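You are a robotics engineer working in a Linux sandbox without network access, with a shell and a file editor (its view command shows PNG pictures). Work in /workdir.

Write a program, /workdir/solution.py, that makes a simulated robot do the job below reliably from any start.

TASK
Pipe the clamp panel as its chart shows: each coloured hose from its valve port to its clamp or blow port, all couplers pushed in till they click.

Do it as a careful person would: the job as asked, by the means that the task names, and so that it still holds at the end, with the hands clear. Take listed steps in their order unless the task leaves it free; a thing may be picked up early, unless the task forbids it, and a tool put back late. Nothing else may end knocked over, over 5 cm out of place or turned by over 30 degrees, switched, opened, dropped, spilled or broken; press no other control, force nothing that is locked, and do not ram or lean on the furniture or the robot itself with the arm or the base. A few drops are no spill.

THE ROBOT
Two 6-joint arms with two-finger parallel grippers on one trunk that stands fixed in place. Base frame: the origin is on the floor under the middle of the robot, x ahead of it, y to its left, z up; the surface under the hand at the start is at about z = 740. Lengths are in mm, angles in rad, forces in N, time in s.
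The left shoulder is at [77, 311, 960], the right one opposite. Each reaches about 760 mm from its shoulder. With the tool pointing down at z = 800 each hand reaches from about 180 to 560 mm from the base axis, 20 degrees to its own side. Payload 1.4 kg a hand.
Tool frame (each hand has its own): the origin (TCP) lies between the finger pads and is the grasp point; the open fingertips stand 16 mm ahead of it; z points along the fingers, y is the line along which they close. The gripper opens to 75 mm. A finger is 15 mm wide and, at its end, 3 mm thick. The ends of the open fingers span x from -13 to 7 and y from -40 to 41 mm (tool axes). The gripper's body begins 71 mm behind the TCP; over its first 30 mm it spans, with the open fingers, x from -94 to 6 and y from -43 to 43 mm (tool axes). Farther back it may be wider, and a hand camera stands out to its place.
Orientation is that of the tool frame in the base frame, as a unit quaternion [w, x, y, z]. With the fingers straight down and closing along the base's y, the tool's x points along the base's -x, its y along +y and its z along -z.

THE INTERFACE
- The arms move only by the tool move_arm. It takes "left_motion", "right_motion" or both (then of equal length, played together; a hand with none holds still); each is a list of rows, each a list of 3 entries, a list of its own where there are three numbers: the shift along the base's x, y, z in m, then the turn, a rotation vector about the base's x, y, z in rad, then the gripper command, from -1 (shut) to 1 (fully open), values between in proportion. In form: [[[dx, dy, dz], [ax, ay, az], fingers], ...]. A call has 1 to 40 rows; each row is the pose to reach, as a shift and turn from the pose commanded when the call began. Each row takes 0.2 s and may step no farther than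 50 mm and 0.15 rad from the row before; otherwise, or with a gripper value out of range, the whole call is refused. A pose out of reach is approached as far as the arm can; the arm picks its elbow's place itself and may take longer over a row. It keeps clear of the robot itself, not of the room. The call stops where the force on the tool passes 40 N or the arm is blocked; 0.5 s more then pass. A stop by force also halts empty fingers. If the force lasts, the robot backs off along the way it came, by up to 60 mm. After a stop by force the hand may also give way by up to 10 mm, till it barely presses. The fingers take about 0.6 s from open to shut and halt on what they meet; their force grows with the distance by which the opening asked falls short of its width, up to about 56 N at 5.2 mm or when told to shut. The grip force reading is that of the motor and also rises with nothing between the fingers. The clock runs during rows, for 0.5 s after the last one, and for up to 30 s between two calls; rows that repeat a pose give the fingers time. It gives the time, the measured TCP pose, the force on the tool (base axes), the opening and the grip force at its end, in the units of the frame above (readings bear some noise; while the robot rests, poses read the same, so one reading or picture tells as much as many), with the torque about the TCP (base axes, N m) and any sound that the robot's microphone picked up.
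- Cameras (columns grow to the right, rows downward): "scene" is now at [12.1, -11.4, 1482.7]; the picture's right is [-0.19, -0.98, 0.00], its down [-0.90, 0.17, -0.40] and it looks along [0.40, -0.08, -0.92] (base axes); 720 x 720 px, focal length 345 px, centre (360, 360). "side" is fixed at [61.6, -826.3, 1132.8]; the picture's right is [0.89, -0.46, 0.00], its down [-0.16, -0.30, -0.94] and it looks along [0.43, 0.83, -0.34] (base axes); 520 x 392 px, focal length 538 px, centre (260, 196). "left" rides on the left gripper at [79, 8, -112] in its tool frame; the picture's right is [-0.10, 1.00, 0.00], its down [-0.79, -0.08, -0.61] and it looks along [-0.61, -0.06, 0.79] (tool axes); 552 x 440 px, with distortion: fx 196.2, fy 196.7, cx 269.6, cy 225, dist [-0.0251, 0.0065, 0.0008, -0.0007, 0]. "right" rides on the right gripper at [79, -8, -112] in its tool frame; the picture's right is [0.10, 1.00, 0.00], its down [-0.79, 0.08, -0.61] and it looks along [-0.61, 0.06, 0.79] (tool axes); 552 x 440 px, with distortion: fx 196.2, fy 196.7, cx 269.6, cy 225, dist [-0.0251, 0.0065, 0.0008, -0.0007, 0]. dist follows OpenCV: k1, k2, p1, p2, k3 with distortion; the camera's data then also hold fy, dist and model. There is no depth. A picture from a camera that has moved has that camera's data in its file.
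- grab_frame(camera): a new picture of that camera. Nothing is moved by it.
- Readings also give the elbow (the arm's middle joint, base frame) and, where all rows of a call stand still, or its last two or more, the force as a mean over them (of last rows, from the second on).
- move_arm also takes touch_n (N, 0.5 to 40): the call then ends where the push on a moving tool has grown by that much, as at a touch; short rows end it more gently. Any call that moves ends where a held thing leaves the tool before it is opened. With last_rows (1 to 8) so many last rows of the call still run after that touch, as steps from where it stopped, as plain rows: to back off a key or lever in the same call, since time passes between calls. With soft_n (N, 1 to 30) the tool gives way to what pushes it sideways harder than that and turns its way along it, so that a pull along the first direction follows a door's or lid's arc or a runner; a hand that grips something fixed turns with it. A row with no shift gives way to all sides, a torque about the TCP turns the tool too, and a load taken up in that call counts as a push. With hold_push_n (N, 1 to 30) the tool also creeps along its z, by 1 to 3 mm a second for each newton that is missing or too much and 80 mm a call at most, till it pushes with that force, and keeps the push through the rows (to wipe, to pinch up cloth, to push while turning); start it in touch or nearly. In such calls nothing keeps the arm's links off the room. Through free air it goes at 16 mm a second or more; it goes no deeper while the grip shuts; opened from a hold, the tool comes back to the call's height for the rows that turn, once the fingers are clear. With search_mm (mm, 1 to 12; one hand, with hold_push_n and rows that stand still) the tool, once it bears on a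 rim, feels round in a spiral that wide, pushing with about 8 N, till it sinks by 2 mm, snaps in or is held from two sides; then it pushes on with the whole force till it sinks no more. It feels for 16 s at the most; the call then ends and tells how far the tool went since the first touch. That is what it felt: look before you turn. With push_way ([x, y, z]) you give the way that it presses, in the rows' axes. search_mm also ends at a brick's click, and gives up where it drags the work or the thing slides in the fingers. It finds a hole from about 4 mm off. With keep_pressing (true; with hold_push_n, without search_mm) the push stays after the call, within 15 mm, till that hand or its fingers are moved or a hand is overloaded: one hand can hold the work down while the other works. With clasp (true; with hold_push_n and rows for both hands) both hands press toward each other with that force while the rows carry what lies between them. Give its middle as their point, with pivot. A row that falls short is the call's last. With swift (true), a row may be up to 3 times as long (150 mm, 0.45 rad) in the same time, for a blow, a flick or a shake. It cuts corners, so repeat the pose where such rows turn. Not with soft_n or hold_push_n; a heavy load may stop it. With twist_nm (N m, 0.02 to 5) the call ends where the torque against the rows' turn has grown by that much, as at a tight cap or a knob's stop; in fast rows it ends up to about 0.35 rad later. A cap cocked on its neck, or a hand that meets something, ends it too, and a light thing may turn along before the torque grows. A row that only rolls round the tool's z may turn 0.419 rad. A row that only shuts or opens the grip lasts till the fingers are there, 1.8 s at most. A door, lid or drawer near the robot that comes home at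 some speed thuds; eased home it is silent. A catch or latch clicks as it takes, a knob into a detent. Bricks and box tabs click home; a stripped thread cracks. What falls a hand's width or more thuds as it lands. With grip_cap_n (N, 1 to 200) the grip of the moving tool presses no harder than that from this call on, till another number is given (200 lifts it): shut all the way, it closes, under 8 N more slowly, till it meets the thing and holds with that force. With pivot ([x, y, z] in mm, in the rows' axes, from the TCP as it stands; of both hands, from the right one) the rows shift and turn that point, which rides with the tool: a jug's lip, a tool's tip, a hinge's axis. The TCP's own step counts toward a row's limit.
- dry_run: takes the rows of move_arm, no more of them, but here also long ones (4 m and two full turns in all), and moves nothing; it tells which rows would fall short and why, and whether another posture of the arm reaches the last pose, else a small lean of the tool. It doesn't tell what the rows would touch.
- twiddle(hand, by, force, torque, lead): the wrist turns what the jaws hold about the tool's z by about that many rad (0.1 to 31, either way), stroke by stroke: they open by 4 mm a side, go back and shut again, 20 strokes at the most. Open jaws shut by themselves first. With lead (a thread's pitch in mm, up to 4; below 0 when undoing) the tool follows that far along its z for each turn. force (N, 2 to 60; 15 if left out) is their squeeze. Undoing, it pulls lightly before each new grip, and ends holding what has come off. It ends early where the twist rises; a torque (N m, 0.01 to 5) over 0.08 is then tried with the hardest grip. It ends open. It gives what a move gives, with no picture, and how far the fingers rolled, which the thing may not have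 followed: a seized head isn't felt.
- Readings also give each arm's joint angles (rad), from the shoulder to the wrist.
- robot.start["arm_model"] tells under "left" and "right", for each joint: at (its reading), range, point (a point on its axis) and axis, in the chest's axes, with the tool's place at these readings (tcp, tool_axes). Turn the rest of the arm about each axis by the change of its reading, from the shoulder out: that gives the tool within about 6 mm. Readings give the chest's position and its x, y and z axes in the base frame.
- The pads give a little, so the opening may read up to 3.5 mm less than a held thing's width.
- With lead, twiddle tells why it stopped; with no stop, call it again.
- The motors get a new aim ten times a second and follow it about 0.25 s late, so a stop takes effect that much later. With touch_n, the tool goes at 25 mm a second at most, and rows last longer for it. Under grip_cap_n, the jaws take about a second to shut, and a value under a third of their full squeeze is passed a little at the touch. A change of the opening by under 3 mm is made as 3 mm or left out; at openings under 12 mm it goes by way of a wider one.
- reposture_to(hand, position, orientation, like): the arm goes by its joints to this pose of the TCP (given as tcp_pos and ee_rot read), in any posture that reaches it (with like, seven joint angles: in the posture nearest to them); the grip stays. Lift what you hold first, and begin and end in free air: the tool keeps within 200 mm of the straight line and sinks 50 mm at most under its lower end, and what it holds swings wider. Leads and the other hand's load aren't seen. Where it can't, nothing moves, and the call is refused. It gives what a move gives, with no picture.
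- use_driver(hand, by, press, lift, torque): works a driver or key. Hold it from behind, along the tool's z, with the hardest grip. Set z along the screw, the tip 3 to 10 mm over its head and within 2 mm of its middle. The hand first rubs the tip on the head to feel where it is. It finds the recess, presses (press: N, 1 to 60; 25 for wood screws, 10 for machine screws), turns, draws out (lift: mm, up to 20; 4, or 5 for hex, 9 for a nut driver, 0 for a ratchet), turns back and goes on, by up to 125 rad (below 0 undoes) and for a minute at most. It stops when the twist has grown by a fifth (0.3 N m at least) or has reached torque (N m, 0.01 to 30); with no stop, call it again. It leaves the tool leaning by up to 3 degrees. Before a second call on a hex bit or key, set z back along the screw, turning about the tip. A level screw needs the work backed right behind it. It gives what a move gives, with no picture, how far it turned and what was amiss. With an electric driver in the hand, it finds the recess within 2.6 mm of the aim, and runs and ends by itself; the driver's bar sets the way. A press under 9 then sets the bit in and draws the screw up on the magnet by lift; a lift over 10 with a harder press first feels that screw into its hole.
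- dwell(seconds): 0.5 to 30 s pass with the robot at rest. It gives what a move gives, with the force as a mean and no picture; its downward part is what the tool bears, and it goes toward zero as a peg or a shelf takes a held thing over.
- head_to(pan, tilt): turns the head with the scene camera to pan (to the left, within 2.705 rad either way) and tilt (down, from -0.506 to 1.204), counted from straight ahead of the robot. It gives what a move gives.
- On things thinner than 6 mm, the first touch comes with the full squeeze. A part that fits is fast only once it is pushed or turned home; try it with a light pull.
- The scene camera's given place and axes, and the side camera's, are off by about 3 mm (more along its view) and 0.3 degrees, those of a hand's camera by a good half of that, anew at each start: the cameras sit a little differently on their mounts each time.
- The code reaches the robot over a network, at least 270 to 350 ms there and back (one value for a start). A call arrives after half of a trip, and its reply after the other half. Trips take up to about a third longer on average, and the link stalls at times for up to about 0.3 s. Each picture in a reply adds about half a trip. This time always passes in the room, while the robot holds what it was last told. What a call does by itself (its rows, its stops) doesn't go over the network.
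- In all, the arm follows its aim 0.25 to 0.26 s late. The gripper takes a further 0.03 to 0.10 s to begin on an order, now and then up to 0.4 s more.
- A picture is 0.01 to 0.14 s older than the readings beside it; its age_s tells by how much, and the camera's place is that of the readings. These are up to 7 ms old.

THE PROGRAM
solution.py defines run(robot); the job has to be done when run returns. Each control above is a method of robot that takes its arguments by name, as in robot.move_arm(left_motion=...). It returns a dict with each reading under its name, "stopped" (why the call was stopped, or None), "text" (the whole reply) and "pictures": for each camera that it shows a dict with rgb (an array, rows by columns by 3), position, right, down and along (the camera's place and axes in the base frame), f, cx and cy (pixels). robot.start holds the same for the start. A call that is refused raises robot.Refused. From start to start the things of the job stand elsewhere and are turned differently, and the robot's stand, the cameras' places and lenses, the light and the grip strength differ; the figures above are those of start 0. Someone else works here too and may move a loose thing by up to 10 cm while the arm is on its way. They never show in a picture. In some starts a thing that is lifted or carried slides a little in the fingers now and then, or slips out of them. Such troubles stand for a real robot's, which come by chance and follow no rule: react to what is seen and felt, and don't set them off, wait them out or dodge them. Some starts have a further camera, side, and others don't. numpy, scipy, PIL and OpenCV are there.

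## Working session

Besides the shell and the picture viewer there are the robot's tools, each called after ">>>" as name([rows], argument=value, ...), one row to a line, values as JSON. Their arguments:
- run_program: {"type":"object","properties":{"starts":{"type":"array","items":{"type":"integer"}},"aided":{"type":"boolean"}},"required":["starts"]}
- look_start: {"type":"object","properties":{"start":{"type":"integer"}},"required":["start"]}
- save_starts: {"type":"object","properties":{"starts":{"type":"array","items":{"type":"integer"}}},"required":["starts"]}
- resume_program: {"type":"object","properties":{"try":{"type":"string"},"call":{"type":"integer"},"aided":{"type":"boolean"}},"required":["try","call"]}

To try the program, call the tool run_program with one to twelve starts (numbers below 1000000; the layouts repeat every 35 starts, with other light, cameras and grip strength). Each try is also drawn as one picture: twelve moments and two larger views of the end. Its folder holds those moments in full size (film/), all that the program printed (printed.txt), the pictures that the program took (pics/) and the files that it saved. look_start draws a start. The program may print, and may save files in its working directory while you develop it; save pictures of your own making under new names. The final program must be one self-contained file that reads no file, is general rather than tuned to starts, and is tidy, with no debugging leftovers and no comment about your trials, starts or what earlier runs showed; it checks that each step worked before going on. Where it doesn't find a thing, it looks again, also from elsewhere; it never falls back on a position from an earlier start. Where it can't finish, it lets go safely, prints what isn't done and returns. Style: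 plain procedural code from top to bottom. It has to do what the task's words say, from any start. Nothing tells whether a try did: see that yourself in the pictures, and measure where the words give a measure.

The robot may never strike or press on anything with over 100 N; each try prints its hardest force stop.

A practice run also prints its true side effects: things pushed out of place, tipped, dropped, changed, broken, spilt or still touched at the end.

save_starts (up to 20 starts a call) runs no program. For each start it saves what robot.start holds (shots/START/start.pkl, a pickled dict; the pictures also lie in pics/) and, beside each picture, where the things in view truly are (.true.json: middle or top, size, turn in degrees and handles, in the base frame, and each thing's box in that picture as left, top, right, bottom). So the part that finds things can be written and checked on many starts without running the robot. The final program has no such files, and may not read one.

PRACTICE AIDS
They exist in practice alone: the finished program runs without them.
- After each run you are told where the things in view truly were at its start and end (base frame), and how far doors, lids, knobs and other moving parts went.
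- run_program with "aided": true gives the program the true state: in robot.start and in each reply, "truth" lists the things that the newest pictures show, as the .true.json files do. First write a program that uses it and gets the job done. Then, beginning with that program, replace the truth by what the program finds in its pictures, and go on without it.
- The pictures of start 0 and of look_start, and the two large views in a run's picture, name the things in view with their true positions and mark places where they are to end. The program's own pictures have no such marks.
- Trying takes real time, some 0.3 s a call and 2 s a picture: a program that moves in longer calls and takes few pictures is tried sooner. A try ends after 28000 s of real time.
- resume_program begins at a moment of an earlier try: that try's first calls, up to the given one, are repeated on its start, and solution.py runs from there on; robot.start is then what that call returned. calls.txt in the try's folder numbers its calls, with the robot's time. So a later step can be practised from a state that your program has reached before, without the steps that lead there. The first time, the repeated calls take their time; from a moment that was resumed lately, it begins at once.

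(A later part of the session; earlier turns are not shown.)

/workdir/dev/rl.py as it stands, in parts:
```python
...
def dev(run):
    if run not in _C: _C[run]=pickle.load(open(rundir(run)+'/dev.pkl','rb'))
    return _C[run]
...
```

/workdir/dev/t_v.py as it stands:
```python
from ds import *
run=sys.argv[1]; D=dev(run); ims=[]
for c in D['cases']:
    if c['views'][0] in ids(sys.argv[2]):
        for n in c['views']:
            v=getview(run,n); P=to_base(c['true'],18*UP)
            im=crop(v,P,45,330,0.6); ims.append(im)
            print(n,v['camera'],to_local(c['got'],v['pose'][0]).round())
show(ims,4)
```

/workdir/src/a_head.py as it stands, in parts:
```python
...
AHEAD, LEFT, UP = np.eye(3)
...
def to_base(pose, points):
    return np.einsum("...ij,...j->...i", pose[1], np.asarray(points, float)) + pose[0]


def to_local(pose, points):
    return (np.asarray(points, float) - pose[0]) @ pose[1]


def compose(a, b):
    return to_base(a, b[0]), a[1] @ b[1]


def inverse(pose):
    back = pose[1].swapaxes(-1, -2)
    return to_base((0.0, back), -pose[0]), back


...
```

>>> run_program(starts=[1,8,30,31,13,22], aided=true)

```text
start 1: the program ran to its end; ended at 2065 s after 905 calls; force stops 4, the hardest at 52 N; side effects: none; picture: runs/050_start1/film.png
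truly, at the start (base frame, mm): red air hose middle [357.0, -251.0, 745.0]; red coupler middle [497.0, -255.0, 748.0], turned -93.0 degrees; red coupler middle [217.0, -240.0, 748.0], turned -93.0 degrees; blue air hose middle [449.0, 219.0, 745.0]; blue coupler middle [587.0, 240.0, 748.0], turned -78.0 degrees; blue coupler middle [312.0, 189.0, 748.0], turned -79.0 degrees; yellow air hose middle [337.0, -215.0, 745.0]; yellow coupler middle [477.0, -215.0, 748.0], turned -92.0 degrees; yellow coupler middle [198.0, -206.0, 748.0], turned -92.0 degrees; green air hose middle [377.0, 291.0, 745.0]; green coupler middle [517.0, 279.0, 748.0], turned -93.0 degrees; green coupler middle [237.0, 295.0, 748.0], turned -94.0 degrees; black air hose middle [335.0, 240.0, 746.0]; black coupler middle [459.0, 304.0, 748.0], turned 113.0 degrees; black coupler middle [205.0, 188.0, 748.0], turned 113.0 degrees
truly, at the end (base frame, mm): red air hose middle [348.0, 94.0, 859.0]; red coupler middle [420.0, 80.0, 794.0], turned -95.0 degrees; red coupler middle [280.0, 102.0, 794.0], turned 69.0 degrees; blue air hose middle [347.0, 37.0, 862.0]; blue coupler middle [420.0, 35.0, 794.0], turned -139.0 degrees; blue coupler middle [280.0, 48.0, 794.0], turned 126.0 degrees; yellow air hose middle [350.0, -5.0, 863.0]; yellow coupler middle [280.0, -10.0, 794.0], turned 9.0 degrees; yellow coupler middle [420.0, -10.0, 794.0], turned 22.0 degrees; green air hose middle [349.0, -53.0, 859.0]; green coupler middle [420.0, -55.0, 794.0], turned -63.0 degrees; green coupler middle [280.0, -68.0, 795.0], turned -35.0 degrees; black air hose middle [346.0, -102.0, 858.0]; black coupler middle [420.0, -100.0, 794.0], turned -67.0 degrees; black coupler middle [280.0, -122.0,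 794.0], turned -18.0 degrees; black knurled nut middle [290.0, -455.0, 748.0], turned -90.0 degrees
black hose: stopped in row 7 (right hand): the force on the tool passed its limit at 42 N (the readings are from after the stop); the commanded pose is now the measured one
black hose: stopped in row 8 (right hand): the force on the tool passed its limit at 48 N (the readings are from after the stop); the commanded pose is now the measured one
black hose: stopped in row 9 (right hand): the force on the tool passed its limit at 43 N (the readings are from after the stop); the commanded pose is now the measured one
black hose: stopped in row 6 (right hand): the force on the tool passed its limit at 52 N (the readings are from after the stop); the commanded pose is now the measured one
blue hose: the blue hose isn't in sight at its port
blue hose: the blue hose isn't in sight at its port
blue hose: the blue hose isn't in sight at its port
blue hose: the blue hose isn't in sight at its port
blue hose: the blue hose isn't in sight at its port
blue hose: the blue hose isn't in sight at its port
blue hose: the blue hose isn't in sight at its port
blue hose: the blue hose isn't in sight at its port
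plugged {'red': 2, 'blue': 1, 'yellow': 2, 'green': 0, 'black': 2} clock 2064.9

start 8: the program ran to its end; ended at 1598 s after 687 calls; force stops 2, the hardest at 47 N; side effects: none; picture: runs/050_start8/film.png
truly, at the start (base frame, mm): red air hose middle [348.0, -211.0, 745.0]; red coupler middle [482.0, -169.0, 748.0], turned -74.0 degrees; red coupler middle [213.0, -246.0, 748.0], turned -74.0 degrees; blue air hose middle [434.0, 331.0, 745.0]; blue coupler middle [574.0, 319.0, 748.0], turned -94.0 degrees; blue coupler middle [294.0, 328.0, 748.0], turned -89.0 degrees; yellow air hose middle [345.0, -108.0, 745.0]; yellow coupler middle [485.0, -100.0, 748.0], turned -89.0 degrees; yellow coupler middle [205.0, -107.0, 748.0], turned -89.0 degrees; green air hose middle [393.0, 396.0, 745.0]; green coupler middle [533.0, 398.0, 748.0], turned -88.0 degrees; green coupler middle [253.0, 386.0, 748.0], turned -88.0 degrees; black air hose middle [334.0, 262.0, 748.0]; black coupler middle [464.0, 211.0, 756.0], turned -111.0 degrees; black coupler middle [201.0, 304.0, 748.0], turned -110.0 degrees; black knurled nut middle [290.0, -355.0, 748.0], turned -90.0 degrees
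truly, at the end (base frame, mm): red air hose middle [350.0, 189.0, 835.0]; red coupler middle [420.0, 180.0, 794.0], turned -70.0 degrees; red coupler middle [304.0, 240.0, 758.0], turned -123.0 degrees; blue air hose middle [345.0, 134.0, 859.0]; blue coupler middle [420.0, 135.0, 794.0], turned -117.0 degrees; blue coupler middle [280.0, 148.0, 794.0], turned 109.0 degrees; yellow air hose middle [345.0, 91.0, 862.0]; yellow coupler middle [280.0, 90.0, 794.0], turned 6.0 degrees; yellow coupler middle [420.0, 90.0, 794.0], turned 16.0 degrees; green air hose middle [354.0, 42.0, 857.0]; green coupler middle [420.0, 46.0, 794.0], turned -46.0 degrees; green coupler middle [280.0, 32.0, 794.0], turned -55.0 degrees; black air hose middle [348.0, -4.0, 859.0]; black coupler middle [420.0, 1.0, 794.0], turned -12.0 degrees; black coupler middle [280.0, -22.0, 794.0], turned -65.0 degrees; geared spindle middle [306.0, -435.0, 780.0], turned -90.0 degrees
blue hose: stopped in row 3 (right hand): the force on the tool passed its limit at 47 N (the readings are from after the stop); the commanded pose is now the measured one
blue hose: stopped in row 4 (right hand): the force on the tool passed its limit at 40 N (the readings are from after the stop); the commanded pose is now the measured one
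yellow hose: a pose was out of reach
red hose: the left hand can't get at the red hose
red hose: the left hand can't get at the red hose
red hose: the left hand can't get at the red hose
red hose: the left hand can't get at the red hose
red hose: the left hand can't get at the red hose
red hose: the left hand can't get at the red hose
red hose: the left hand can't get at the red hose
red hose: the left hand can't get at the red hose
plugged {'red': 1, 'blue': 2, 'yellow': 2, 'green': 2, 'black': 2} clock 1598.0

start 30: the program ran to its end; ended at 1501 s after 640 calls; force stops 1, the hardest at 46 N; side effects: none; picture: runs/050_start30/film.png
truly, at the start (base frame, mm): red air hose middle [366.0, -309.0, 745.0]; red coupler middle [506.0, -301.0, 748.0], turned -88.0 degrees; red coupler middle [226.0, -310.0, 748.0], turned -88.0 degrees; blue air hose middle [330.0, 139.0, 745.0]; blue coupler middle [470.0, 142.0, 748.0], turned -87.0 degrees; blue coupler middle [190.0, 127.0, 748.0], turned -87.0 degrees; yellow air hose middle [313.0, -265.0, 745.0]; yellow coupler middle [453.0, -268.0, 748.0], turned -93.0 degrees; yellow coupler middle [173.0, -253.0, 748.0], turned -93.0 degrees; green air hose middle [348.0, 259.0, 745.0]; green coupler middle [488.0, 269.0, 748.0], turned -84.0 degrees; green coupler middle [209.0, 242.0, 748.0], turned -84.0 degrees; black air hose middle [325.0, 188.0, 745.0]; black coupler middle [465.0, 180.0, 748.0], turned -92.0 degrees; black coupler middle [185.0, 189.0, 748.0], turned -92.0 degrees; black knurled nut middle [320.0, -505.0, 748.0], turned -90.0 degrees
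truly, at the end (base frame, mm): red air hose middle [293.0, 43.0, 856.0]; red coupler middle [370.0, 30.0, 794.0], turned -110.0 degrees; red coupler middle [230.0, 52.0, 794.0], turned 147.0 degrees; blue air hose middle [298.0, 10.0, 850.0]; blue coupler middle [370.0, -15.0, 794.0], turned -146.0 degrees; blue coupler middle [230.0, -2.0, 795.0], turned 127.0 degrees; yellow air hose middle [298.0, -57.0, 861.0]; yellow coupler middle [230.0, -60.0, 795.0], turned 3.0 degrees; yellow coupler middle [370.0, -60.0, 794.0], turned 23.0 degrees; green air hose middle [293.0, -101.0, 857.0]; green coupler middle [370.0, -104.0, 794.0], turned -84.0 degrees; green coupler middle [230.0, -118.0, 794.0], turned 31.0 degrees; black air hose middle [294.0, -151.0, 856.0]; black coupler middle [370.0, -150.0, 794.0], turned -87.0 degrees; black coupler middle [230.0, -172.0, 794.0], turned 9.0 degrees; black knurled nut middle [320.0, -505.0, 748.0], turned -90.0 degrees
black hose: stopped in row 5 (right hand): the force on the tool passed its limit at 46 N (the readings are from after the stop); the commanded pose is now the measured one
blue hose: stopped in row 3 (left hand): the held thing left the tool; the commanded pose is now the measured one
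blue hose: the left hand can't get at the blue hose
blue hose: the left hand can't get at the blue hose
blue hose: the left hand can't get at the blue hose
blue hose: the left hand can't get at the blue hose
blue hose: the left hand can't get at the blue hose
blue hose: the left hand can't get at the blue hose
blue hose: the left hand can't get at the blue hose
plugged {'red': 2, 'blue': 1, 'yellow': 2, 'green': 1, 'black': 2} clock 1500.8

start 31: the program ran to its end; ended at 1811 s after 837 calls; force stops 3, the hardest at 49 N; side effects: none; picture: runs/050_start31/film.png
truly, at the start (base frame, mm): red air hose middle [318.0, -257.0, 745.0]; red coupler middle [452.0, -298.0, 748.0], turned -108.0 degrees; red coupler middle [186.0, -209.0, 748.0], turned -108.0 degrees; blue air hose middle [388.0, 261.0, 745.0]; blue coupler middle [525.0, 290.0, 748.0], turned -77.0 degrees; blue coupler middle [252.0, 225.0, 748.0], turned -77.0 degrees; yellow air hose middle [375.0, -193.0, 745.0]; yellow coupler middle [513.0, -214.0, 748.0], turned -100.0 degrees; yellow coupler middle [237.0, -165.0, 748.0], turned -100.0 degrees; green air hose middle [377.0, 362.0, 745.0]; green coupler middle [516.0, 343.0, 748.0], turned -96.0 degrees; green coupler middle [237.0, 372.0, 748.0], turned -96.0 degrees; black air hose middle [342.0, 278.0, 748.0]; black coupler middle [477.0, 241.0, 748.0], turned -105.0 degrees; black coupler middle [205.0, 304.0, 748.0], turned -102.0 degrees; black knurled nut middle [240.0, -405.0, 748.0], turned -90.0 degrees
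truly, at the end (base frame, mm): red air hose middle [318.0, -257.0, 745.0]; red coupler middle [452.0, -298.0, 748.0], turned -108.0 degrees; red coupler middle [186.0, -209.0, 748.0], turned -108.0 degrees; blue air hose middle [293.0, 84.0, 859.0]; blue coupler middle [370.0, 85.0, 795.0], turned -143.0 degrees; blue coupler middle [230.0, 98.0, 794.0], turned 115.0 degrees; yellow air hose middle [297.0, 42.0, 862.0]; yellow coupler middle [230.0, 40.0, 794.0], turned 0.0 degrees; yellow coupler middle [370.0, 40.0, 794.0], turned 24.0 degrees; green air hose middle [295.0, -2.0, 858.0]; green coupler middle [370.0, -5.0, 794.0], turned -47.0 degrees; green coupler middle [230.0, -18.0, 795.0], turned -14.0 degrees; black air hose middle [321.0, -128.0, 831.0]; black coupler middle [370.0, -50.0, 794.0], turned 45.0 degrees; black coupler middle [254.0, -206.0, 758.0], turned -148.0 degrees; geared spindle middle [310.0, -485.0, 780.0], turned -90.0 degrees
blue hose: stopped in row 5 (left hand): the held thing left the tool; the commanded pose is now the measured one
black hose: the right hand has missed the black coupler
black hose: the black coupler isn't where it was seen
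black hose: stopped in row 4 (right hand): the force on the tool passed its limit at 46 N (the readings are from after the stop); the commanded pose is now the measured one
black hose: stopped in row 9 (right hand): the force on the tool passed its limit at 49 N (the readings are from after the stop); the commanded pose is now the measured one
black hose: the black coupler isn't where it was seen
black hose: the black coupler isn't where it was seen
black hose: the black coupler isn't where it was seen
black hose: stopped in row 7 (right hand): the force on the tool passed its limit at 42 N (the readings are from after the stop); the commanded pose is now the measured one
plugged {'red': 0, 'blue': 2, 'yellow': 2, 'green': 2, 'black': 1} clock 1810.4

start 13: the program ran to its end; ended at 1468 s after 630 calls; force stops 1, the hardest at 63 N; side effects: none; picture: runs/050_start13/film.png
truly, at the start (base frame, mm): red air hose middle [446.0, -243.0, 745.0]; red coupler middle [586.0, -249.0, 748.0], turned -94.0 degrees; red coupler middle [307.0, -230.0, 748.0], turned -94.0 degrees; blue air hose middle [430.0, 219.0, 745.0]; blue coupler middle [569.0, 238.0, 748.0], turned -80.0 degrees; blue coupler middle [293.0, 191.0, 748.0], turned -80.0 degrees; yellow air hose middle [348.0, -220.0, 745.0]; yellow coupler middle [488.0, -235.0, 748.0], turned -98.0 degrees; yellow coupler middle [210.0, -197.0, 748.0], turned -98.0 degrees; green air hose middle [396.0, 321.0, 745.0]; green coupler middle [536.0, 329.0, 748.0], turned -85.0 degrees; green coupler middle [257.0, 304.0, 748.0], turned -85.0 degrees; black air hose middle [355.0, 268.0, 745.0]; black coupler middle [495.0, 265.0, 748.0], turned -90.0 degrees; black coupler middle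 [215.0, 264.0, 748.0], turned -90.0 degrees; black knurled nut middle [290.0, -455.0, 748.0], turned -90.0 degrees
truly, at the end (base frame, mm): red air hose middle [344.0, 87.0, 858.0]; red coupler middle [420.0, 80.0, 794.0], turned -97.0 degrees; red coupler middle [280.0, 102.0, 794.0], turned 110.0 degrees; blue air hose middle [346.0, 38.0, 862.0]; blue coupler middle [420.0, 35.0, 794.0], turned -141.0 degrees; blue coupler middle [280.0, 48.0, 795.0], turned 134.0 degrees; yellow air hose middle [350.0, -4.0, 863.0]; yellow coupler middle [280.0, -10.0, 794.0], turned 6.0 degrees; yellow coupler middle [420.0, -10.0, 794.0], turned 21.0 degrees; green air hose middle [350.0, -78.0, 858.0]; green coupler middle [420.0, -55.0, 794.0], turned -73.0 degrees; green coupler middle [280.0, -68.0, 794.0], turned -20.0 degrees; black air hose middle [353.0, -113.0, 853.0]; black coupler middle [420.0, -100.0, 794.0], turned -67.0 degrees; black coupler middle [280.0, -122.0, 795.0], turned -32.0 degrees; black knurled nut middle [290.0, -455.0, 748.0], turned -90.0 degrees
green hose: stopped in row 4 (right hand): the force on the tool passed its limit at 63 N (the readings are from after the stop); the commanded pose is now the measured one
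green hose: a pose was out of reach
green hose: the right hand can't get at the green hose
green hose: the right hand can't get at the green hose
green hose: the right hand can't get at the green hose
green hose: the right hand can't get at the green hose
green hose: the right hand can't get at the green hose
green hose: the right hand can't get at the green hose
plugged {'red': 2, 'blue': 2, 'yellow': 2, 'green': 1, 'black': 2} clock 1467.9

start 22: the program ran to its end; ended at 1377 s after 578 calls; force stops 0; side effects: none; picture: runs/050_start22/film.png
truly, at the start (base frame, mm): red air hose middle [471.0, -309.0, 746.0]; red coupler middle [598.0, -251.0, 748.0], turned 115.0 degrees; red coupler middle [349.0, -378.0, 748.0], turned 118.0 degrees; blue air hose middle [381.0, 169.0, 745.0]; blue coupler middle [519.0, 148.0, 748.0], turned -97.0 degrees; blue coupler middle [241.0, 181.0, 748.0], turned -97.0 degrees; yellow air hose middle [366.0, -234.0, 745.0]; yellow coupler middle [506.0, -231.0, 748.0], turned -92.0 degrees; yellow coupler middle [225.0, -239.0, 748.0], turned -84.0 degrees; green air hose middle [414.0, 308.0, 745.0]; green coupler middle [554.0, 313.0, 748.0], turned -86.0 degrees; green coupler middle [275.0, 294.0, 748.0], turned -86.0 degrees; black air hose middle [337.0, 232.0, 745.0]; black coupler middle [477.0, 233.0, 748.0], turned -88.0 degrees; black coupler middle [197.0, 223.0, 748.0], turned -88.0 degrees; geared spindle middle [252.0, -535.0, 780.0], turned -90.0 degrees
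truly, at the end (base frame, mm): red air hose middle [350.0, 88.0, 860.0]; red coupler middle [420.0, 80.0, 795.0], turned 167.0 degrees; red coupler middle [280.0, 102.0, 794.0], turned -70.0 degrees; blue air hose middle [347.0, 39.0, 862.0]; blue coupler middle [420.0, 35.0, 794.0], turned -132.0 degrees; blue coupler middle [280.0, 48.0, 794.0], turned 142.0 degrees; yellow air hose middle [350.0, -5.0, 863.0]; yellow coupler middle [280.0, -10.0, 794.0], turned 6.0 degrees; yellow coupler middle [420.0, -10.0, 794.0], turned 26.0 degrees; green air hose middle [349.0, -52.0, 858.0]; green coupler middle [420.0, -55.0, 794.0], turned -67.0 degrees; green coupler middle [280.0, -68.0, 794.0], turned -25.0 degrees; black air hose middle [348.0, -110.0, 858.0]; black coupler middle [420.0, -100.0, 794.0], turned -64.0 degrees; black coupler middle [280.0, -122.0, 794.0], turned 69.0 degrees; black knurled nut middle [290.0, -455.0, 748.0], turned -90.0 degrees
All five hoses are fitted and have clicked in.
plugged {'red': 2, 'blue': 2, 'yellow': 2, 'green': 2, 'black': 2} clock 1376.7
```

```bash
cd /workdir/dev; cat > lt <<'E'
#!/bin/bash
# lt RUN [before]: context before each distinct trouble
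/workdir/dev/lq $1 5000 | grep -v "! None\|station\|az0\|seated" | sed 's/the readings are.*//; s/; the commanded.*//; s/stopped in row/row/' | awk -v B=${2:-6} '{a[NR]=$0} /TROUBLE/{m=$0; sub(/^c[0-9]* /,"",m); if(m!=last){s=NR-B; if(s<=p)s=p+1; for(i=s;i<=NR;i++)print a[i]; print "--"; p=NR} last=m}' | cut -c1-140
E
chmod +x lt; for s in 1 30 13 22; do ./lq 50.$s 5000 | grep seated | awk '{printf "%s %s %s %s; ", $3,$4,$5,$6}'; echo; done; for s in 1 8 30 13; do echo "=== $s"; ./lt 50.$s 5; done
```

```text
red [18. 8. 16]; red [26. 11. 14]; blue [14. -11. 20]; blue [8. 9. 5]; yellow [34. 28. 34]; yellow [32. 25. 28]; green [9. -4. 6]; green [9. -5. 1]; black [1. 23. 4]; black [4. 14. 12]; 
red [16. 12. 14]; red [13. 20. 15]; blue [9. -5. 9]; blue [8. 2. 20]; yellow [38. 30. 40]; yellow [44. 26. 28]; green [4. -6. 16]; green [10. 7. -1]; black [0. 11. 17]; black [-2. 25. 16]; 
red [17. 10. 13]; red [21. 12. 20]; blue [16. -8. 11]; blue [10. 11. 11]; yellow [38. 24. 41]; yellow [35. 16. 35]; green [10. 4. 9]; green [12. 7. -4]; black [3. 32. 4]; black [4. 23. 17]; 
red [18. 9. 20]; red [26. 20. 23]; blue [13. -6. 13]; blue [8. 10. 12]; yellow [38. 28. 39]; yellow [31. 32. 36]; green [5. 15. 5]; green [9. 20. 20]; black [1. 38. 12]; black [4. 31. 15]; 
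=== 1
c444 case held [129 130] [37 1] 1 0 moved [0.1 0.1 -0.6][0 0] ERR [5.2 0.7 1. ][-16 -4]
c448 case held [131 132] [38 1] 1 0 moved [0.3 -0.2 -0.6][0 0] ERR [5.5 0.1 2. ][-17 -2]
c453 push 14 0 reached 3.1 [-1.2 -0.4] true [1 -1 -1] 19 F [-0.7 -3.7 23.4]
c454 push 18 0 reached 4.5 [-3.1 -0.8] true [1 -1 -1] 19 F [-1.4 -3.1 30.8]
c455 push 21 0 reached 5.3 [-4.3 -1.1] true [1 -1 -1] 19 F [-1.0 -4.6 30.8]
c456 TROUBLE row 7 right hand: the force on the tool passed its limit at 42 N 
--
c468 plug right black
c471 case held [136 137] [32 19] 1 1 moved [-1.4 0. 2. ][1 1] ERR [6.1 0.6 -0. ][-18 -3]
c477 case held [138 139] [26 20] 1 1 moved [-0.6 -0.7 -0.8][1 0] ERR [6.6 1.6 1. ][-18 -5]
c483 case held [140 141] [26 19] 1 1 moved [-0.7 -0. 0.4][0 0] ERR [6.7 0.5 1.3][-19 -4]
c489 case held [142 143] [27 17] 1 1 moved [-0.5 -0.1 0.1][0 0] ERR [6.4 0.6 1.3][-19 -4]
c491 TROUBLE row 8 right hand: the force on the tool passed its limit at 48 N 
--
c559 case held [165 166] [40 9] 1 1 moved [1.3 0.4 0.4][-1 0] ERR [5. 0.1 0.1][-11 -2]
c564 case held [167 168] [42 6] 1 1 moved [-0.9 -0.1 0.2][0 0] ERR [4.6 1.4 -0.1][-10 -4]
c571 push 14 0 reached 7.6 [-0.8 -3.9] true [1 -3 -7] 11 F [-2.2 -2.3 24.8]
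c572 push 18 0 reached 9.1 [-3.4 -4.2] true [1 -3 -7] 11 F [1.4 -8.0 30.5]
c573 push 21 0 reached 9.4 [-3.8 -4.6] true [1 -3 -7] 11 F [2.0 -4.4 29.3]
c574 TROUBLE row 9 right hand: the force on the tool passed its limit at 43 N 
--
c646 found black [50 -245 17] [76] [49 -208 15] [40]
c648 found black [56 -236 9] [21 84] [52 -197 20] [48 0]
c650 found red [148 -258 9] [101 126] [-120 -181 7] [113 115]
c652 case free [187] [44] moved [-0.9 -1.4 2.4][0 0] ERR [-2.2 4.3 1.8][3 -3]
c654 case free [187 188] [43 31] moved [-1.6 1.8 1.5][3 -7] ERR [-0.9 2.5 -0. ][-1 4]
c657 TROUBLE row 6 right hand: the force on the tool passed its limit at 52 N 
--
c828 true [[347.0 37.0 862.0]]
c830 arch [310.3 120.1 850.8] [71. 70. -22] [0 0 10] 2.0 [-0]
c830 true [[347.0 37.0 862.0]]
c832 arch [308.4 120.5 850.4] [72. 72. -22] [0 0 10 0] 1.0 [-0]
c832 true [[347.0 37.0 862.0]]
c832 TROUBLE the blue hose isn't in sight at its port
--
=== 8
c93 case held [34 35] [30 22] 1 1 moved [0.3 -0.3 -0.1][-1 1] ERR [0.7 -0.5 0.3][-1 0]
c98 case held [36 37] [36 23] 1 1 moved [0.6 -0.8 0.3][-1 0] ERR [0. 0.2 0.2][0 -1]
c103 push 14 0 reached 17.3 [-8.5 -5.5] true [-2.4 -0.8 -10. ] 2 F [-2.9 -3.4 25.3]
c104 push 18 0 reached 21.6 [-10.8 -6.5] true [-1.4 -0.8 -10. ] 3 F [-1.3 -3.3 30.6]
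c105 push 21 0 reached 22.1 [-11.6 -7.1] true [-1.4 -0.8 -11. ] 3 F [1.0 2.1 33.7]
c106 TROUBLE row 3 right hand: the force on the tool passed its limit at 47 N 
--
c108 STEP blue 0 [70 46 37] [0 -0 10] [115 202 -0] [4 -2 9]
c108 hold_up right blue
c109 TROUBLE row 4 right hand: the force on the tool passed its limit at 40 N 
--
c255 found red [-138 -332 16] [129 0]
c255 found blue [92 223 16] [53 85]
c255 found green [183 307 9] [80 122] [-99 295 8] [83 110]
c255 found black [-146 216 3] [116 78] [2 175 5] [24 60] [97 125 40] [53 6]
c256 text ["left hand out of reach approached as far as the arm can: row 7 row 7: the arm would meet the robot's body; short by 26.0 mm and 
c256 TROUBLE a pose was out of reach
--
c633 push 18 0 reached 13.0 [-1.7 3.4] true [0 0 -14] 0 F [-0.2 -2.9 19.4]
c639 STEP red 1 [70 90 34] [0 0 10] [-39 158 1] [-3 -4 8]
c639 swing_out left red
c642 arch [336.2 183.8 845.5] [179. 166. -26] [88 86] 85.0 [44]
c642 true [[350.0 189.0 835.0]]
c642 TROUBLE the left hand can't get at the red hose
--
=== 30
c416 grip 14.8 50.0 [-0.4 0.3 31.9] [18.9 0. 28.2] [0.3 0.9 -0.4]
c416 second 102.0 [0.4]
c419 plug right black
c422 case held [119 120] [32 7] 1 1 moved [-2.5 -0.2 0.9][0 1] ERR [2.1 0.3 0.3][-2 -1]
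c426 case held [121 122] [34 11] 1 1 moved [-0.3 0.4 -0.4][0 0] ERR [2. 0.6 0.6][-2 -1]
c430 TROUBLE row 5 right hand: the force on the tool passed its limit at 46 N 
--
c575 arch [284.9 -19.8 880.8] [-177. -176. -4] [85 70] 65.0 [46]
c575 true [[294.0 -14.0 860.0]]
c579 grip hose 5.3 13.8 [70 46 34] [0 -0 10] [-70 58 35] [-0 0 10]
c587 arch [293. 10.9 862.4] [161. 159. -11] [37 76] 51.0 [40]
c587 true [[299.0 6.0 856.0]]
c591 TROUBLE row 3 left hand: the held thing left the tool
--
c594 STEP blue 1 [70 45 34] [0 0 10] [-70 58 35] [-0 -0 10]
c594 swing_out left blue
c597 arch [296.6 21. 856.4] [154. 140. 3] [37 64] 44.0 [35]
c597 true [[298.0 10.0 850.0]]
c597 TROUBLE the left hand can't get at the blue hose
--
=== 13
c563 STEP green 1 [70 -45 34] [0 0 10] [-70 -58 34] [-0 -0 10]
c563 swing_out right green
c566 arch [337.3 -45.8 872.9] [173. 179. -3] [81 82] 72.0 [47]
c566 true [[347.0 -53.0 858.0]]
c570 grip hose 4.9 14.3 [70 -45 34] [0 0 10] [-70 -58 34] [-0 -0 10]
c575 TROUBLE row 4 right hand: the force on the tool passed its limit at 63 N 
--
c582 true [[348.0 -76.0 856.0]]
c584 arch [342.8 -83.4 865.5] [-161. -155. -1] [36 55 92] 54.0 [51]
c584 true [[348.0 -76.0 856.0]]
c588 grip hose 4.6 14.9 [70 -45 34] [0 0 10] [-69 -58 34] [-0 -0 10]
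c589 text ['right hand out of reach approached as far as the arm can: row 11 row 11: joint 4 at its end 1 is at the shoulder; short by 3.0 m
c589 TROUBLE a pose was out of reach
--
c592 STEP green 1 [70 -45 34] [-0 -0 10] [-70 -58 34] [-0 -0 10]
c592 swing_out right green
c595 arch [348.2 -93. 878.7] [-154. -144. 17] [67 92] 61.0 [51]
c595 true [[350.0 -78.0 858.0]]
c595 TROUBLE the right hand can't get at the green hose
--
```

```bash
cd /workdir/dev; cat > lr <<'E'
#!/bin/bash
# lr RUN from to
/workdir/dev/lg $1 9000 | grep -v "look \|station\|az0\|let_go\|push_home" | sed 's/, dtype=float32//g; s/\.\([],]\)/\1/g; s/  */ /g; s/[(),]//g; s/\[ /[/g; s/^ *[0-9.]* //; s/the readings are.*//; s/; the commanded.*//; s/stopped in row/row/' | awk -v A=$2 -v B=$3 '{n=substr($1,2)+0; if(n>=A&&n<=B) print}' | cut -c1-${4:-140}
E
chmod +x lr; ./lr 50.1 425 453; echo; ./lr 50.8 98 135; echo; ./lr 50.30 426 431; ./lr 50.8 256 256 400;  ./lt 50.31 4
```

```text
c429 case held [123 124] [38 18] 1 1 moved [-2.2 0.2 -0.6][8 0] ERR [5.8 0.4 1. ][-16 -3]
c433 case held [125 126] [33 21] 1 1 moved [-0.4 -0.6 -0.2][0 0] ERR [5.6 1.5 1. ][-17 -4]
c436 push 1 0 reached 0.5 [-0.4 0.9] true [0 0 -1] 17 F [1.5 -0.9 1.0]
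c437 push 8 0 reached 1.8 [-0.6 0.6] true [0 0 -1] 18 F [-2.7 -1.2 12.3]
c441 case held [127 128] [35 19] 1 1 moved [-0.5 0.7 0.2][0 0] ERR [5.3 0.7 0.4][-16 -4]
c444 case held [129 130] [37 1] 1 0 moved [0.1 0.1 -0.6][0 0] ERR [5.2 0.7 1. ][-16 -4]
c448 case held [131 132] [38 1] 1 0 moved [0.3 -0.2 -0.6][0 0] ERR [5.5 0.1 2. ][-17 -2]
c451 push 1 0 reached 2.0 [-0.4 0.5] true [1 0 -1] 17 F [-2.5 0.4 2.8]
c452 push 8 0 reached 2.9 [-0.4 -0.2] true [1 0 -1] 18 F [2.0 -2.7 12.4]
c453 push 14 0 reached 3.1 [-1.2 -0.4] true [1 -1 -1] 19 F [-0.7 -3.7 23.4]

c98 case held [36 37] [36 23] 1 1 moved [0.6 -0.8 0.3][-1 0] ERR [0. 0.2 0.2][0 -1]
c101 push 1 0 reached 3.3 [-1.4 -1. ] true [-1.4 -0.8 -2. ] 1 F [-5.0 -5.4 4.2]
c102 push 8 0 reached 9.8 [-4.6 -1.9] true [-2.4 -0.8 -8. ] 2 F [-1.3 -0.6 14.3]
c103 push 14 0 reached 17.3 [-8.5 -5.5] true [-2.4 -0.8 -10. ] 2 F [-2.9 -3.4 25.3]
c104 push 18 0 reached 21.6 [-10.8 -6.5] true [-1.4 -0.8 -10. ] 3 F [-1.3 -3.3 30.6]
c105 push 21 0 reached 22.1 [-11.6 -7.1] true [-1.4 -0.8 -11. ] 3 F [1.0 2.1 33.7]
c106 ! None row 3 right hand: the force on the tool passed its limit at 47 N 
c106 TROUBLE row 3 right hand: the force on the tool passed its limit at 47 N 
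c108 STEP blue 0 [70 46 37] [0 -0 10] [115 202 -0] [4 -2 9]
c108 hold_up right blue
c109 ! None row 4 right hand: the force on the tool passed its limit at 40 N 
c109 TROUBLE row 4 right hand: the force on the tool passed its limit at 40 N 
c110 lay_down right blue
c117 STEP blue 0 [-31 -288 3] [9 -4 3] [198 -157 6] [-2 -10 2]
c117 pick_up blue
c118 found blue [188 -178 15] [76] [-10 -297 10] [69]
c120 found blue [194 -175 8] [57 92] [-17 -295 17] [56 85]
c121 found red [-138 -336 5] [127 141]
c121 found yellow [-144 -197 8] [111 123] [136 -189 7] [100 124]
c121 found green [-97 292 16] [104 0] [180 306 11] [82 0]
c121 found black [-148 213 7] [116 0] [-78 -42 53] [13 58] [-88 -52 13] [17 41]
c121 take right blue
c123 case free [40] [43] moved [2. -1.1 1.4][-22 12] ERR [0.3 1.9 0.2][-9 -15]
c125 case free [41] [46] moved [-0.3 0.2 0. ][-1 0] ERR [0.6 1.8 0.2][-8 -15]
c127 case free [41 42] [46 39] moved [0.7 1.7 0.3][-7 -13] ERR [-0.1 0.1 -0.1][-1 -2]
c131 grip 15.2 50.9 [0.6 -0.9 32. ] [20.7 0. 26.1] [0.3 -0.1 -1. ]
c132 hold_up right blue

c426 case held [121 122] [34 11] 1 1 moved [-0.3 0.4 -0.4][0 0] ERR [2. 0.6 0.6][-2 -1]
c428 push 1 0 reached 1.3 [-1. 0.8] true [-1 2 -1] 2 F [2.2 -5.3 9.8]
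c429 push 8 0 reached 2.6 [-3.6 -1. ] true [-0 2 -1] 2 F [1.9 -9.3 26.2]
c430 ! None row 5 right hand: the force on the tool passed its limit at 46 N 
c430 TROUBLE row 5 right hand: the force on the tool passed its limit at 46 N 
c256 text ["left hand out of reach approached as far as the arm can: row 7 row 7: the arm would meet the robot's body; short by 26.0 mm and 0.07 rad"]
c256 TROUBLE a pose was out of reach
c29 found black [-94 266 1] [103 90] [178 203 4] [90 90]
c31 case free [14] [36] moved [0.6 0.8 -2.7][-1 -1] ERR [-0.8 0.1 -0.3][1 -4]
c33 case free [14 15] [36 41] moved [0.7 -0.2 0.3][0 -2] ERR [-0.9 0.3 -0.6][0 -1]
c37 grip 14.4 59.0 [0.2 -0.5 32.9] [19.5 0. 27.8] [0. -0. -1]
c38 TROUBLE row 5 left hand: the held thing left the tool
--
c363 hand_over left black
c365 case free [102] [39] moved [-0.7 1.3 -1.9][0 0] ERR [-0.3 -1. 2.2][0 -1]
c367 case free [102 103] [38 40] moved [0.1 -0.1 0.9][2 -3] ERR [-0.3 -0.9 1.4][-2 1]
c371 grip 13.3 58.7 [-0.4 0.4 31.5] [23.4 0. 21.6] [0.5 0.9 -0.1]
c373 TROUBLE the right hand has missed the black coupler
--
c451 found black [-16 -146 32] [80]
c453 found black [-5 -151 6] [77 24] [-69 -164 43] [0 65] [-72 -123 71] [0 47]
c454 found red [151 -338 10] [91 137] [-113 -249 11] [90 130]
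c456 case free [126] [3] moved [0. 0. 0][0 0] ERR [-2.5 -1.3 11.6][-17 2]
c456 TROUBLE the black coupler isn't where it was seen
--
c490 plug right black
c493 case held [136 137] [35 3] 1 0 moved [1. -0.3 3.9][0 1] ERR [-1.2 -0.4 -0.3][10 0]
c496 case held [138 139] [34 20] 1 1 moved [4.4 -0.4 -0.4][0 1] ERR [-5.5 0.2 0.3][10 -1]
c502 case held [140 141] [34 17] 1 1 moved [1.3 -0.1 0.5][0 0] ERR [-6.6 0.5 -0.5][10 -1]
c508 TROUBLE row 4 right hand: the force on the tool passed its limit at 46 N 
--
c616 push 25 -5 reached 61.7 [7.9 -72.6] true [17.2 -105.5 -51. ] 46 F [-0.5 0.3 1.1]
c617 push 25 5 reached 46.7 [-3.5 -68.2] true [6.2 -98.4 -33. ] 52 F [2.9 1.0 -0.6]
c618 push 28 0 reached 57.4 [1.8 -80.9] true [11.2 -110.5 -44. ] 51 F [-1.1 0.0 1.5]
c619 push 31 0 reached 61.0 [2.4 -88.6] true [12.1 -116.5 -48. ] 53 F [0.5 0.3 2.3]
c620 TROUBLE row 9 right hand: the force on the tool passed its limit at 49 N 
--
c634 found black [-59 -156 50] [84]
c636 found black [-45 -164 6] [79 63]
c637 found red [151 -337 11] [91 137] [-113 -250 10] [87 130]
c639 case free [174] [10] moved [-0. -0. 0][0 0] ERR [-0.6 -0.2 11.9][1 2]
c639 TROUBLE the black coupler isn't where it was seen
--
c824 push 21 0 reached 67.8 [14.4 -66.4] true [36.7 -124.8 -54. ] 65 F [-1.0 1.3 0.7]
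c825 push 21 -6 reached 69.2 [7.9 -60.6] true [36.7 -122.8 -59. ] 70 F [1.2 -7.3 27.5]
c826 push 21 6 reached 58.3 [10.4 -66. ] true [30.7 -122.7 -38. ] 81 F [1.9 -0.9 -1.2]
c827 push 25 0 reached 75.2 [17.7 -80.6] true [40.7 -135.8 -56. ] 81 F [-0.9 0.9 2.3]
c828 TROUBLE row 7 right hand: the force on the tool passed its limit at 42 N 
--
```

```bash
cd /workdir/dev; ./lr 50.1 412 428; echo; ./lr 50.31 380 400;  ./lr 50.31 470 490; echo; ./lr 50.31 590 612;  python3 t_v.py 50.1 123,125,129,165,187,121 >/dev/null
```

```text
c412 first [102. 179.9 -114.9] 0.0 1.0850000000000002
c415 plug right black
c418 case held [117 118] [41 3] 1 0 moved [-0.3 0.4 0.6][0 1] ERR [0.3 -0.7 -0.1][0 -1]
c421 case held [119 120] [41 13] 1 1 moved [-0.7 -0.2 -0.1][0 1] ERR [1.1 -0.5 -0.1][0 -2]
c424 case held [121 122] [39 14] 1 1 moved [-1.1 -0.2 0.8][8 1] ERR [2.1 -0.1 -0.8][-9 -3]

c380 hanging black [126 3 -98] [35 93 98] [-62 -48 -72] [109 0 0]
c380 case hang [104 105 106] 0 moved [122.7 4.7 34. ][-12 3] ERR [-0.6 0.9 1. ][1 2]
c380 hand_over left black
c380 take right black
c382 case free [107] [45] moved [-0.6 0.7 -0.8][0 0] ERR [0.1 0.2 1.8][1 2]
c384 case free [107 108] [42 41] moved [0.4 0.7 0.4][1 2] ERR [-0.5 -0.4 1.3][0 0]
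c388 grip 14.4 59.1 [-0.4 1.2 31.8] [23.4 0. 21.6] [0.4 0.9 -0.1]
c395 hold_up right black
c474 arch [319. -115.7 847.8] [-126. -149. -48] [85 98] 84.0 [62]
c474 true [[337.0 -98.0 849.0]]
c476 found black [-2 -181 4] [88]
c478 found black [-6 -177 11] [81 64]
c479 found red [152 -337 8] [93 136] [-114 -250 11] [86 129]
c479 take right black
c481 case free [134] [33] moved [2.3 2. 4. ][-3 2] ERR [-2.5 1.9 3.4][4 -2]
c483 case free [134 135] [33 47] moved [-0.5 1.8 1.8][0 0] ERR [-1.9 0.4 1.5][3 -2]
c487 grip 14.8 59.4 [1.6 -0.9 33.2] [18.9 0. 28.2] [0. 1. -0]
c487 bring_second_end right black
c487 second 106.0 [0]
c490 plug right black

c591 case held [164 165] [21 8] 1 1 moved [4. -1.8 -1.4][0 0] ERR [-47.7 0.9 8.8][29 -1]
c597 case held [166 167] [18 9] 1 1 moved [4. -0.1 0.9][1 -1] ERR [-52.5 1.1 6.8][28 -1]
c603 case held [168 169] [21 9] 1 1 moved [2.5 0.4 -2.8][0 0] ERR [-54.4 0.2 9.6][28 1]
c608 push 1 0 reached 3.7 [-0.8 -2.5] true [0.9 51.6 -13. ] 1 F [0.7 0.9 1.9]
c609 push 8 0 reached 22.5 [-0.4 -21.4] true [11.4 -61.5 -13. ] 35 F [0.4 0.1 1.6]
c610 push 14 0 reached 35.1 [0.1 -37.7] true [10.3 -75.5 -25. ] 40 F [-0.1 0.5 0.3]
c611 push 18 0 reached 44.3 [-0.2 -49.6] true [10.3 -84.4 -33. ] 43 F [-1.2 0.1 0.9]
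c612 push 21 0 reached 48.9 [0.9 -57.9] true [11.3 -92.5 -37. ] 45 F [-0.8 -0.3 1.9]
```

View /workdir/view/a.png

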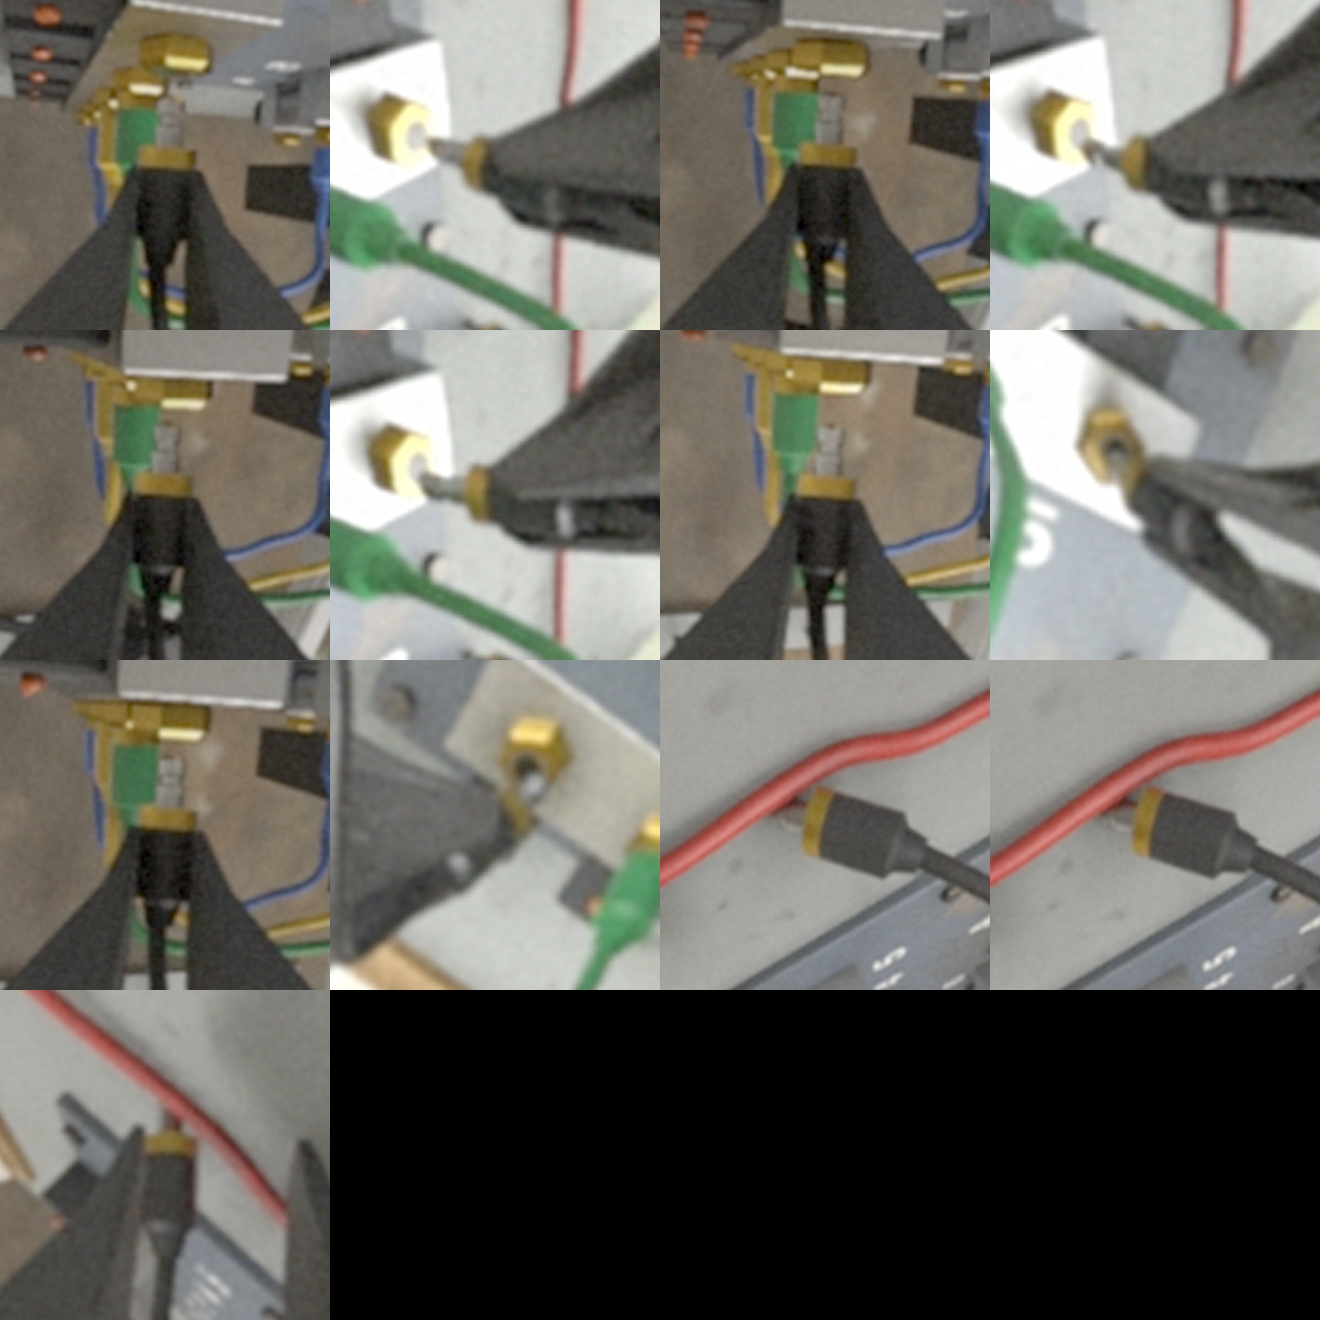

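```bash
cd /workdir/dev; cat > t_h5.py <<'E'
from ds import *
R=['30.30','30.8','30.6','30.31','31.65','31.43','31.41','32','33','35.41','35.65','48','49']+['50.%d'%k for k in (1,8,30,31,13,22)]
rows={0:[],1:[]}
for r in R:
    prev=None
    for c in dev(r)['cases']:
        if c['kind']=='held' and prev is not None and prev['kind']!='held' and c['true'] is not None:
            g,t=c['guess'],c['true']; h=compose(inverse(c['tool']),g)
            slant=np.degrees(np.arctan2(-h[1][2,2],-h[1][0,2]))
            d=to_local(g,to_base(t,25*UP))-25*UP
            rows[c['plugged'][c['colour']]].append('%s/%s s%.0f p%+.0f x%+.1f z%+.1f'%(r,c['colour'][:3],slant,np.degrees(t[1][:,2]@g[1])[0],d[0],d[2]))
        prev=c
for k in rows: print(k,'; '.join(rows[k]))
E
python3 t_h5.py
```

```text
Traceback (most recent call last):
  File "/workdir/dev/t_h5.py", line 6, in <module>
    for c in dev(r)['cases']:
             ~~~^^^
  File "/workdir/dev/rl.py", line 10, in dev
    if run not in _C: _C[run]=pickle.load(open(rundir(run)+'/dev.pkl','rb'))
                                          ~~~~^^^^^^^^^^^^^^^^^^^^^^^^^^^^^
FileNotFoundError: [Errno 2] No such file or directory: '/workdir/runs/033_start8/dev.pkl'
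```

```bash
cd /workdir/dev; sed -i "s/'33',//" t_h5.py; python3 t_h5.py
```

```text
0 30.30/yel s35 p+0 x+0.9 z+0.3; 30.8/yel s35 p-0 x-0.9 z+0.9; 30.6/yel s35 p+0 x+0.9 z+2.2; 30.6/gre s30 p+0 x-1.2 z-2.4; 30.6/bla s30 p+2 x-1.4 z-0.4; 30.31/yel s35 p-1 x+1.7 z+0.6; 30.31/gre s30 p-0 x-3.6 z-3.6; 30.31/bla s30 p-0 x-2.2 z-2.9; 31.65/blu s30 p-1 x+2.1 z-1.5; 31.65/yel s35 p+0 x+0.7 z+1.9; 31.65/gre s30 p+1 x-3.0 z-3.5; 31.65/bla s30 p-1 x-2.5 z-1.9; 31.43/blu s30 p-3 x-1.4 z-2.7; 31.43/yel s35 p+0 x-0.7 z+2.0; 31.43/gre s30 p-1 x-0.7 z-0.5; 31.43/bla s30 p+2 x-2.6 z+0.2; 31.41/blu s30 p-0 x+0.7 z-0.2; 31.41/yel s35 p-0 x+0.6 z+0.7; 31.41/gre s30 p+0 x-1.7 z-1.0; 31.41/bla s30 p-0 x-1.7 z-2.0; 31.41/red s30 p+1 x-1.6 z-2.3; 32/red s30 p+2 x-4.5 z-3.6; 35.41/blu s30 p+1 x+1.9 z+0.0; 35.41/yel s35 p-1 x-0.1 z-1.1; 35.41/gre s30 p+0 x+0.6 z-0.6; 35.41/bla s30 p-2 x+0.9 z+0.9; 35.65/blu s30 p-0 x+1.0 z-0.4; 35.65/yel s35 p-0 x-0.1 z+1.3; 35.65/gre s30 p+1 x-2.9 z-0.3; 35.65/bla s30 p+0 x-2.0 z+1.3; 35.65/red s30 p+1 x-2.1 z-0.0; 48/bla s30 p-2 x+1.5 z+0.4; 48/red s30 p+1 x-1.4 z-1.0; 49/red s30 p+1 x-1.2 z-0.2; 50.1/blu s30 p+0 x+1.4 z+1.2; 50.1/yel s35 p+0 x+0.4 z+1.0; 50.1/gre s30 p-0 x-3.5 z+1.7; 50.1/bla s30 p-0 x-0.1 z+0.5; 50.1/bla s13 p-16 x-2.5 z+0.8; 50.1/bla s30 p+0 x-0.7 z+0.1; 50.1/bla s30 p+0 x+0.6 z+0.3; 50.1/red s30 p+0 x-0.3 z-1.1; 50.8/blu s30 p-1 x+4.5 z+1.6; 50.8/blu s40 p+1 x+0.8 z+1.5; 50.8/yel s35 p-1 x-1.8 z+1.2; 50.8/gre s30 p+1 x+3.5 z+4.4; 50.8/bla s30 p-0 x+2.2 z+2.5; 50.8/red s30 p+0 x-1.8 z+0.3; 50.30/blu s30 p+1 x+1.6 z+0.1; 50.30/yel s35 p-0 x-0.3 z+2.3; 50.30/gre s30 p-0 x+0.5 z+1.2; 50.30/bla s30 p+0 x-1.8 z-1.6; 50.30/red s30 p+1 x+0.4 z+1.2; 50.31/blu s30 p-1 x+0.7 z+0.9; 50.31/yel s35 p+0 x+0.0 z+0.1; 50.31/gre s30 p-1 x-0.3 z-0.2; 50.31/bla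 s30 p-0 x+0.2 z+0.7; 50.13/blu s30 p+0 x+2.2 z+1.2; 50.13/yel s35 p-0 x+2.0 z+1.9; 50.13/gre s30 p-0 x-0.4 z-0.0; 50.13/bla s30 p+0 x-0.9 z+0.2; 50.13/red s30 p+2 x-0.7 z+2.5; 50.22/blu s30 p-0 x+1.2 z+0.6; 50.22/yel s35 p+0 x+0.0 z+0.6; 50.22/gre s30 p-1 x-1.0 z+0.7; 50.22/bla s30 p-1 x-2.6 z-0.0; 50.22/red s30 p-0 x+0.3 z+2.1
1 30.8/yel s45 p+8 x-0.8 z-3.9; 30.6/yel s45 p-2 x+1.6 z-1.2; 30.6/gre s45 p+2 x+0.0 z+0.6; 30.6/bla s45 p-1 x+0.1 z-1.3; 30.31/yel s45 p+0 x+1.8 z+0.9; 30.31/gre s45 p-2 x+1.8 z-0.9; 30.31/bla s45 p-0 x-0.6 z+0.9; 31.65/yel s45 p+8 x+2.9 z-0.2; 31.65/blu s45 p+3 x+1.0 z-0.3; 31.65/gre s45 p-1 x-0.3 z-0.7; 31.43/yel s45 p+10 x-11.3 z-10.3; 31.43/blu s45 p+4 x+3.2 z-2.2; 31.43/gre s45 p-0 x+1.4 z-0.4; 31.41/yel s45 p+7 x+2.0 z-2.9; 31.41/blu s45 p+3 x+1.3 z-0.2; 31.41/gre s45 p-1 x+1.1 z-1.1; 31.41/bla s55 p-0 x-2.6 z-1.3; 31.41/red s45 p+2 x+0.4 z-1.7; 32/bla s45 p-2 x+0.7 z+0.9; 32/red s45 p-0 x+2.3 z+1.5; 35.41/yel s45 p+7 x-0.1 z-4.5; 35.41/blu s45 p-0 x-1.5 z-0.0; 35.41/gre s45 p-1 x-0.8 z-0.2; 35.65/yel s45 p+6 x-1.2 z-2.1; 35.65/blu s45 p+0 x+0.5 z+0.3; 35.65/gre s45 p-1 x+0.2 z+2.0; 35.65/bla s45 p-3 x+1.6 z+5.0; 35.65/red s45 p+1 x+3.6 z+0.4; 48/gre s45 p+11 x+3.5 z+0.9; 48/bla s45 p+1 x-0.8 z+3.0; 48/red s45 p-0 x+2.0 z+0.5; 49/bla s45 p-1 x+1.2 z-0.4; 49/red s45 p+14 x+3.5 z-3.9; 50.1/yel s45 p+10 x-0.3 z-4.8; 50.1/blu s45 p+1 x+2.0 z+0.3; 50.1/gre s45 p+1 x-3.8 z+1.8; 50.1/bla s45 p-1 x-1.1 z+0.1; 50.1/red s45 p+24 x+3.2 z-2.6; 50.8/yel s45 p+5 x-4.8 z-6.7; 50.8/blu s45 p+1 x+0.7 z-0.4; 50.8/gre s45 p+3 x+0.8 z-0.5; 50.8/bla s45 p+1 x-0.8 z+0.2; 50.30/yel s45 p+9 x-2.4 z-2.6; 50.30/blu s45 p+1 x-2.5 z+0.2; 50.30/gre s45 p-1 x-0.8 z+0.3; 50.30/bla s45 p-2 x-1.2 z+1.2; 50.30/red s45 p+0 x-3.3 z+1.5; 50.31/yel s45 p+4 x+1.3 z-2.3; 50.31/blu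 s45 p-0 x+0.9 z-0.6; 50.31/gre s45 p+0 x-2.2 z+0.4; 50.31/bla s45 p+10 x+4.0 z+3.2; 50.31/bla s45 p+10 x+4.9 z+0.2; 50.13/yel s45 p+10 x+0.5 z-5.7; 50.13/blu s45 p-0 x-0.8 z-0.9; 50.13/gre s45 p+0 x-0.4 z+0.3; 50.13/bla s45 p-0 x+0.9 z+1.0; 50.13/red s45 p+19 x+4.3 z-4.1; 50.22/yel s45 p+10 x+1.6 z-2.6; 50.22/blu s45 p-0 x-0.3 z+0.8; 50.22/gre s45 p+1 x+1.1 z-0.6; 50.22/bla s45 p+19 x+2.1 z-2.1; 50.22/red s45 p+0 x+0.2 z+1.6
```

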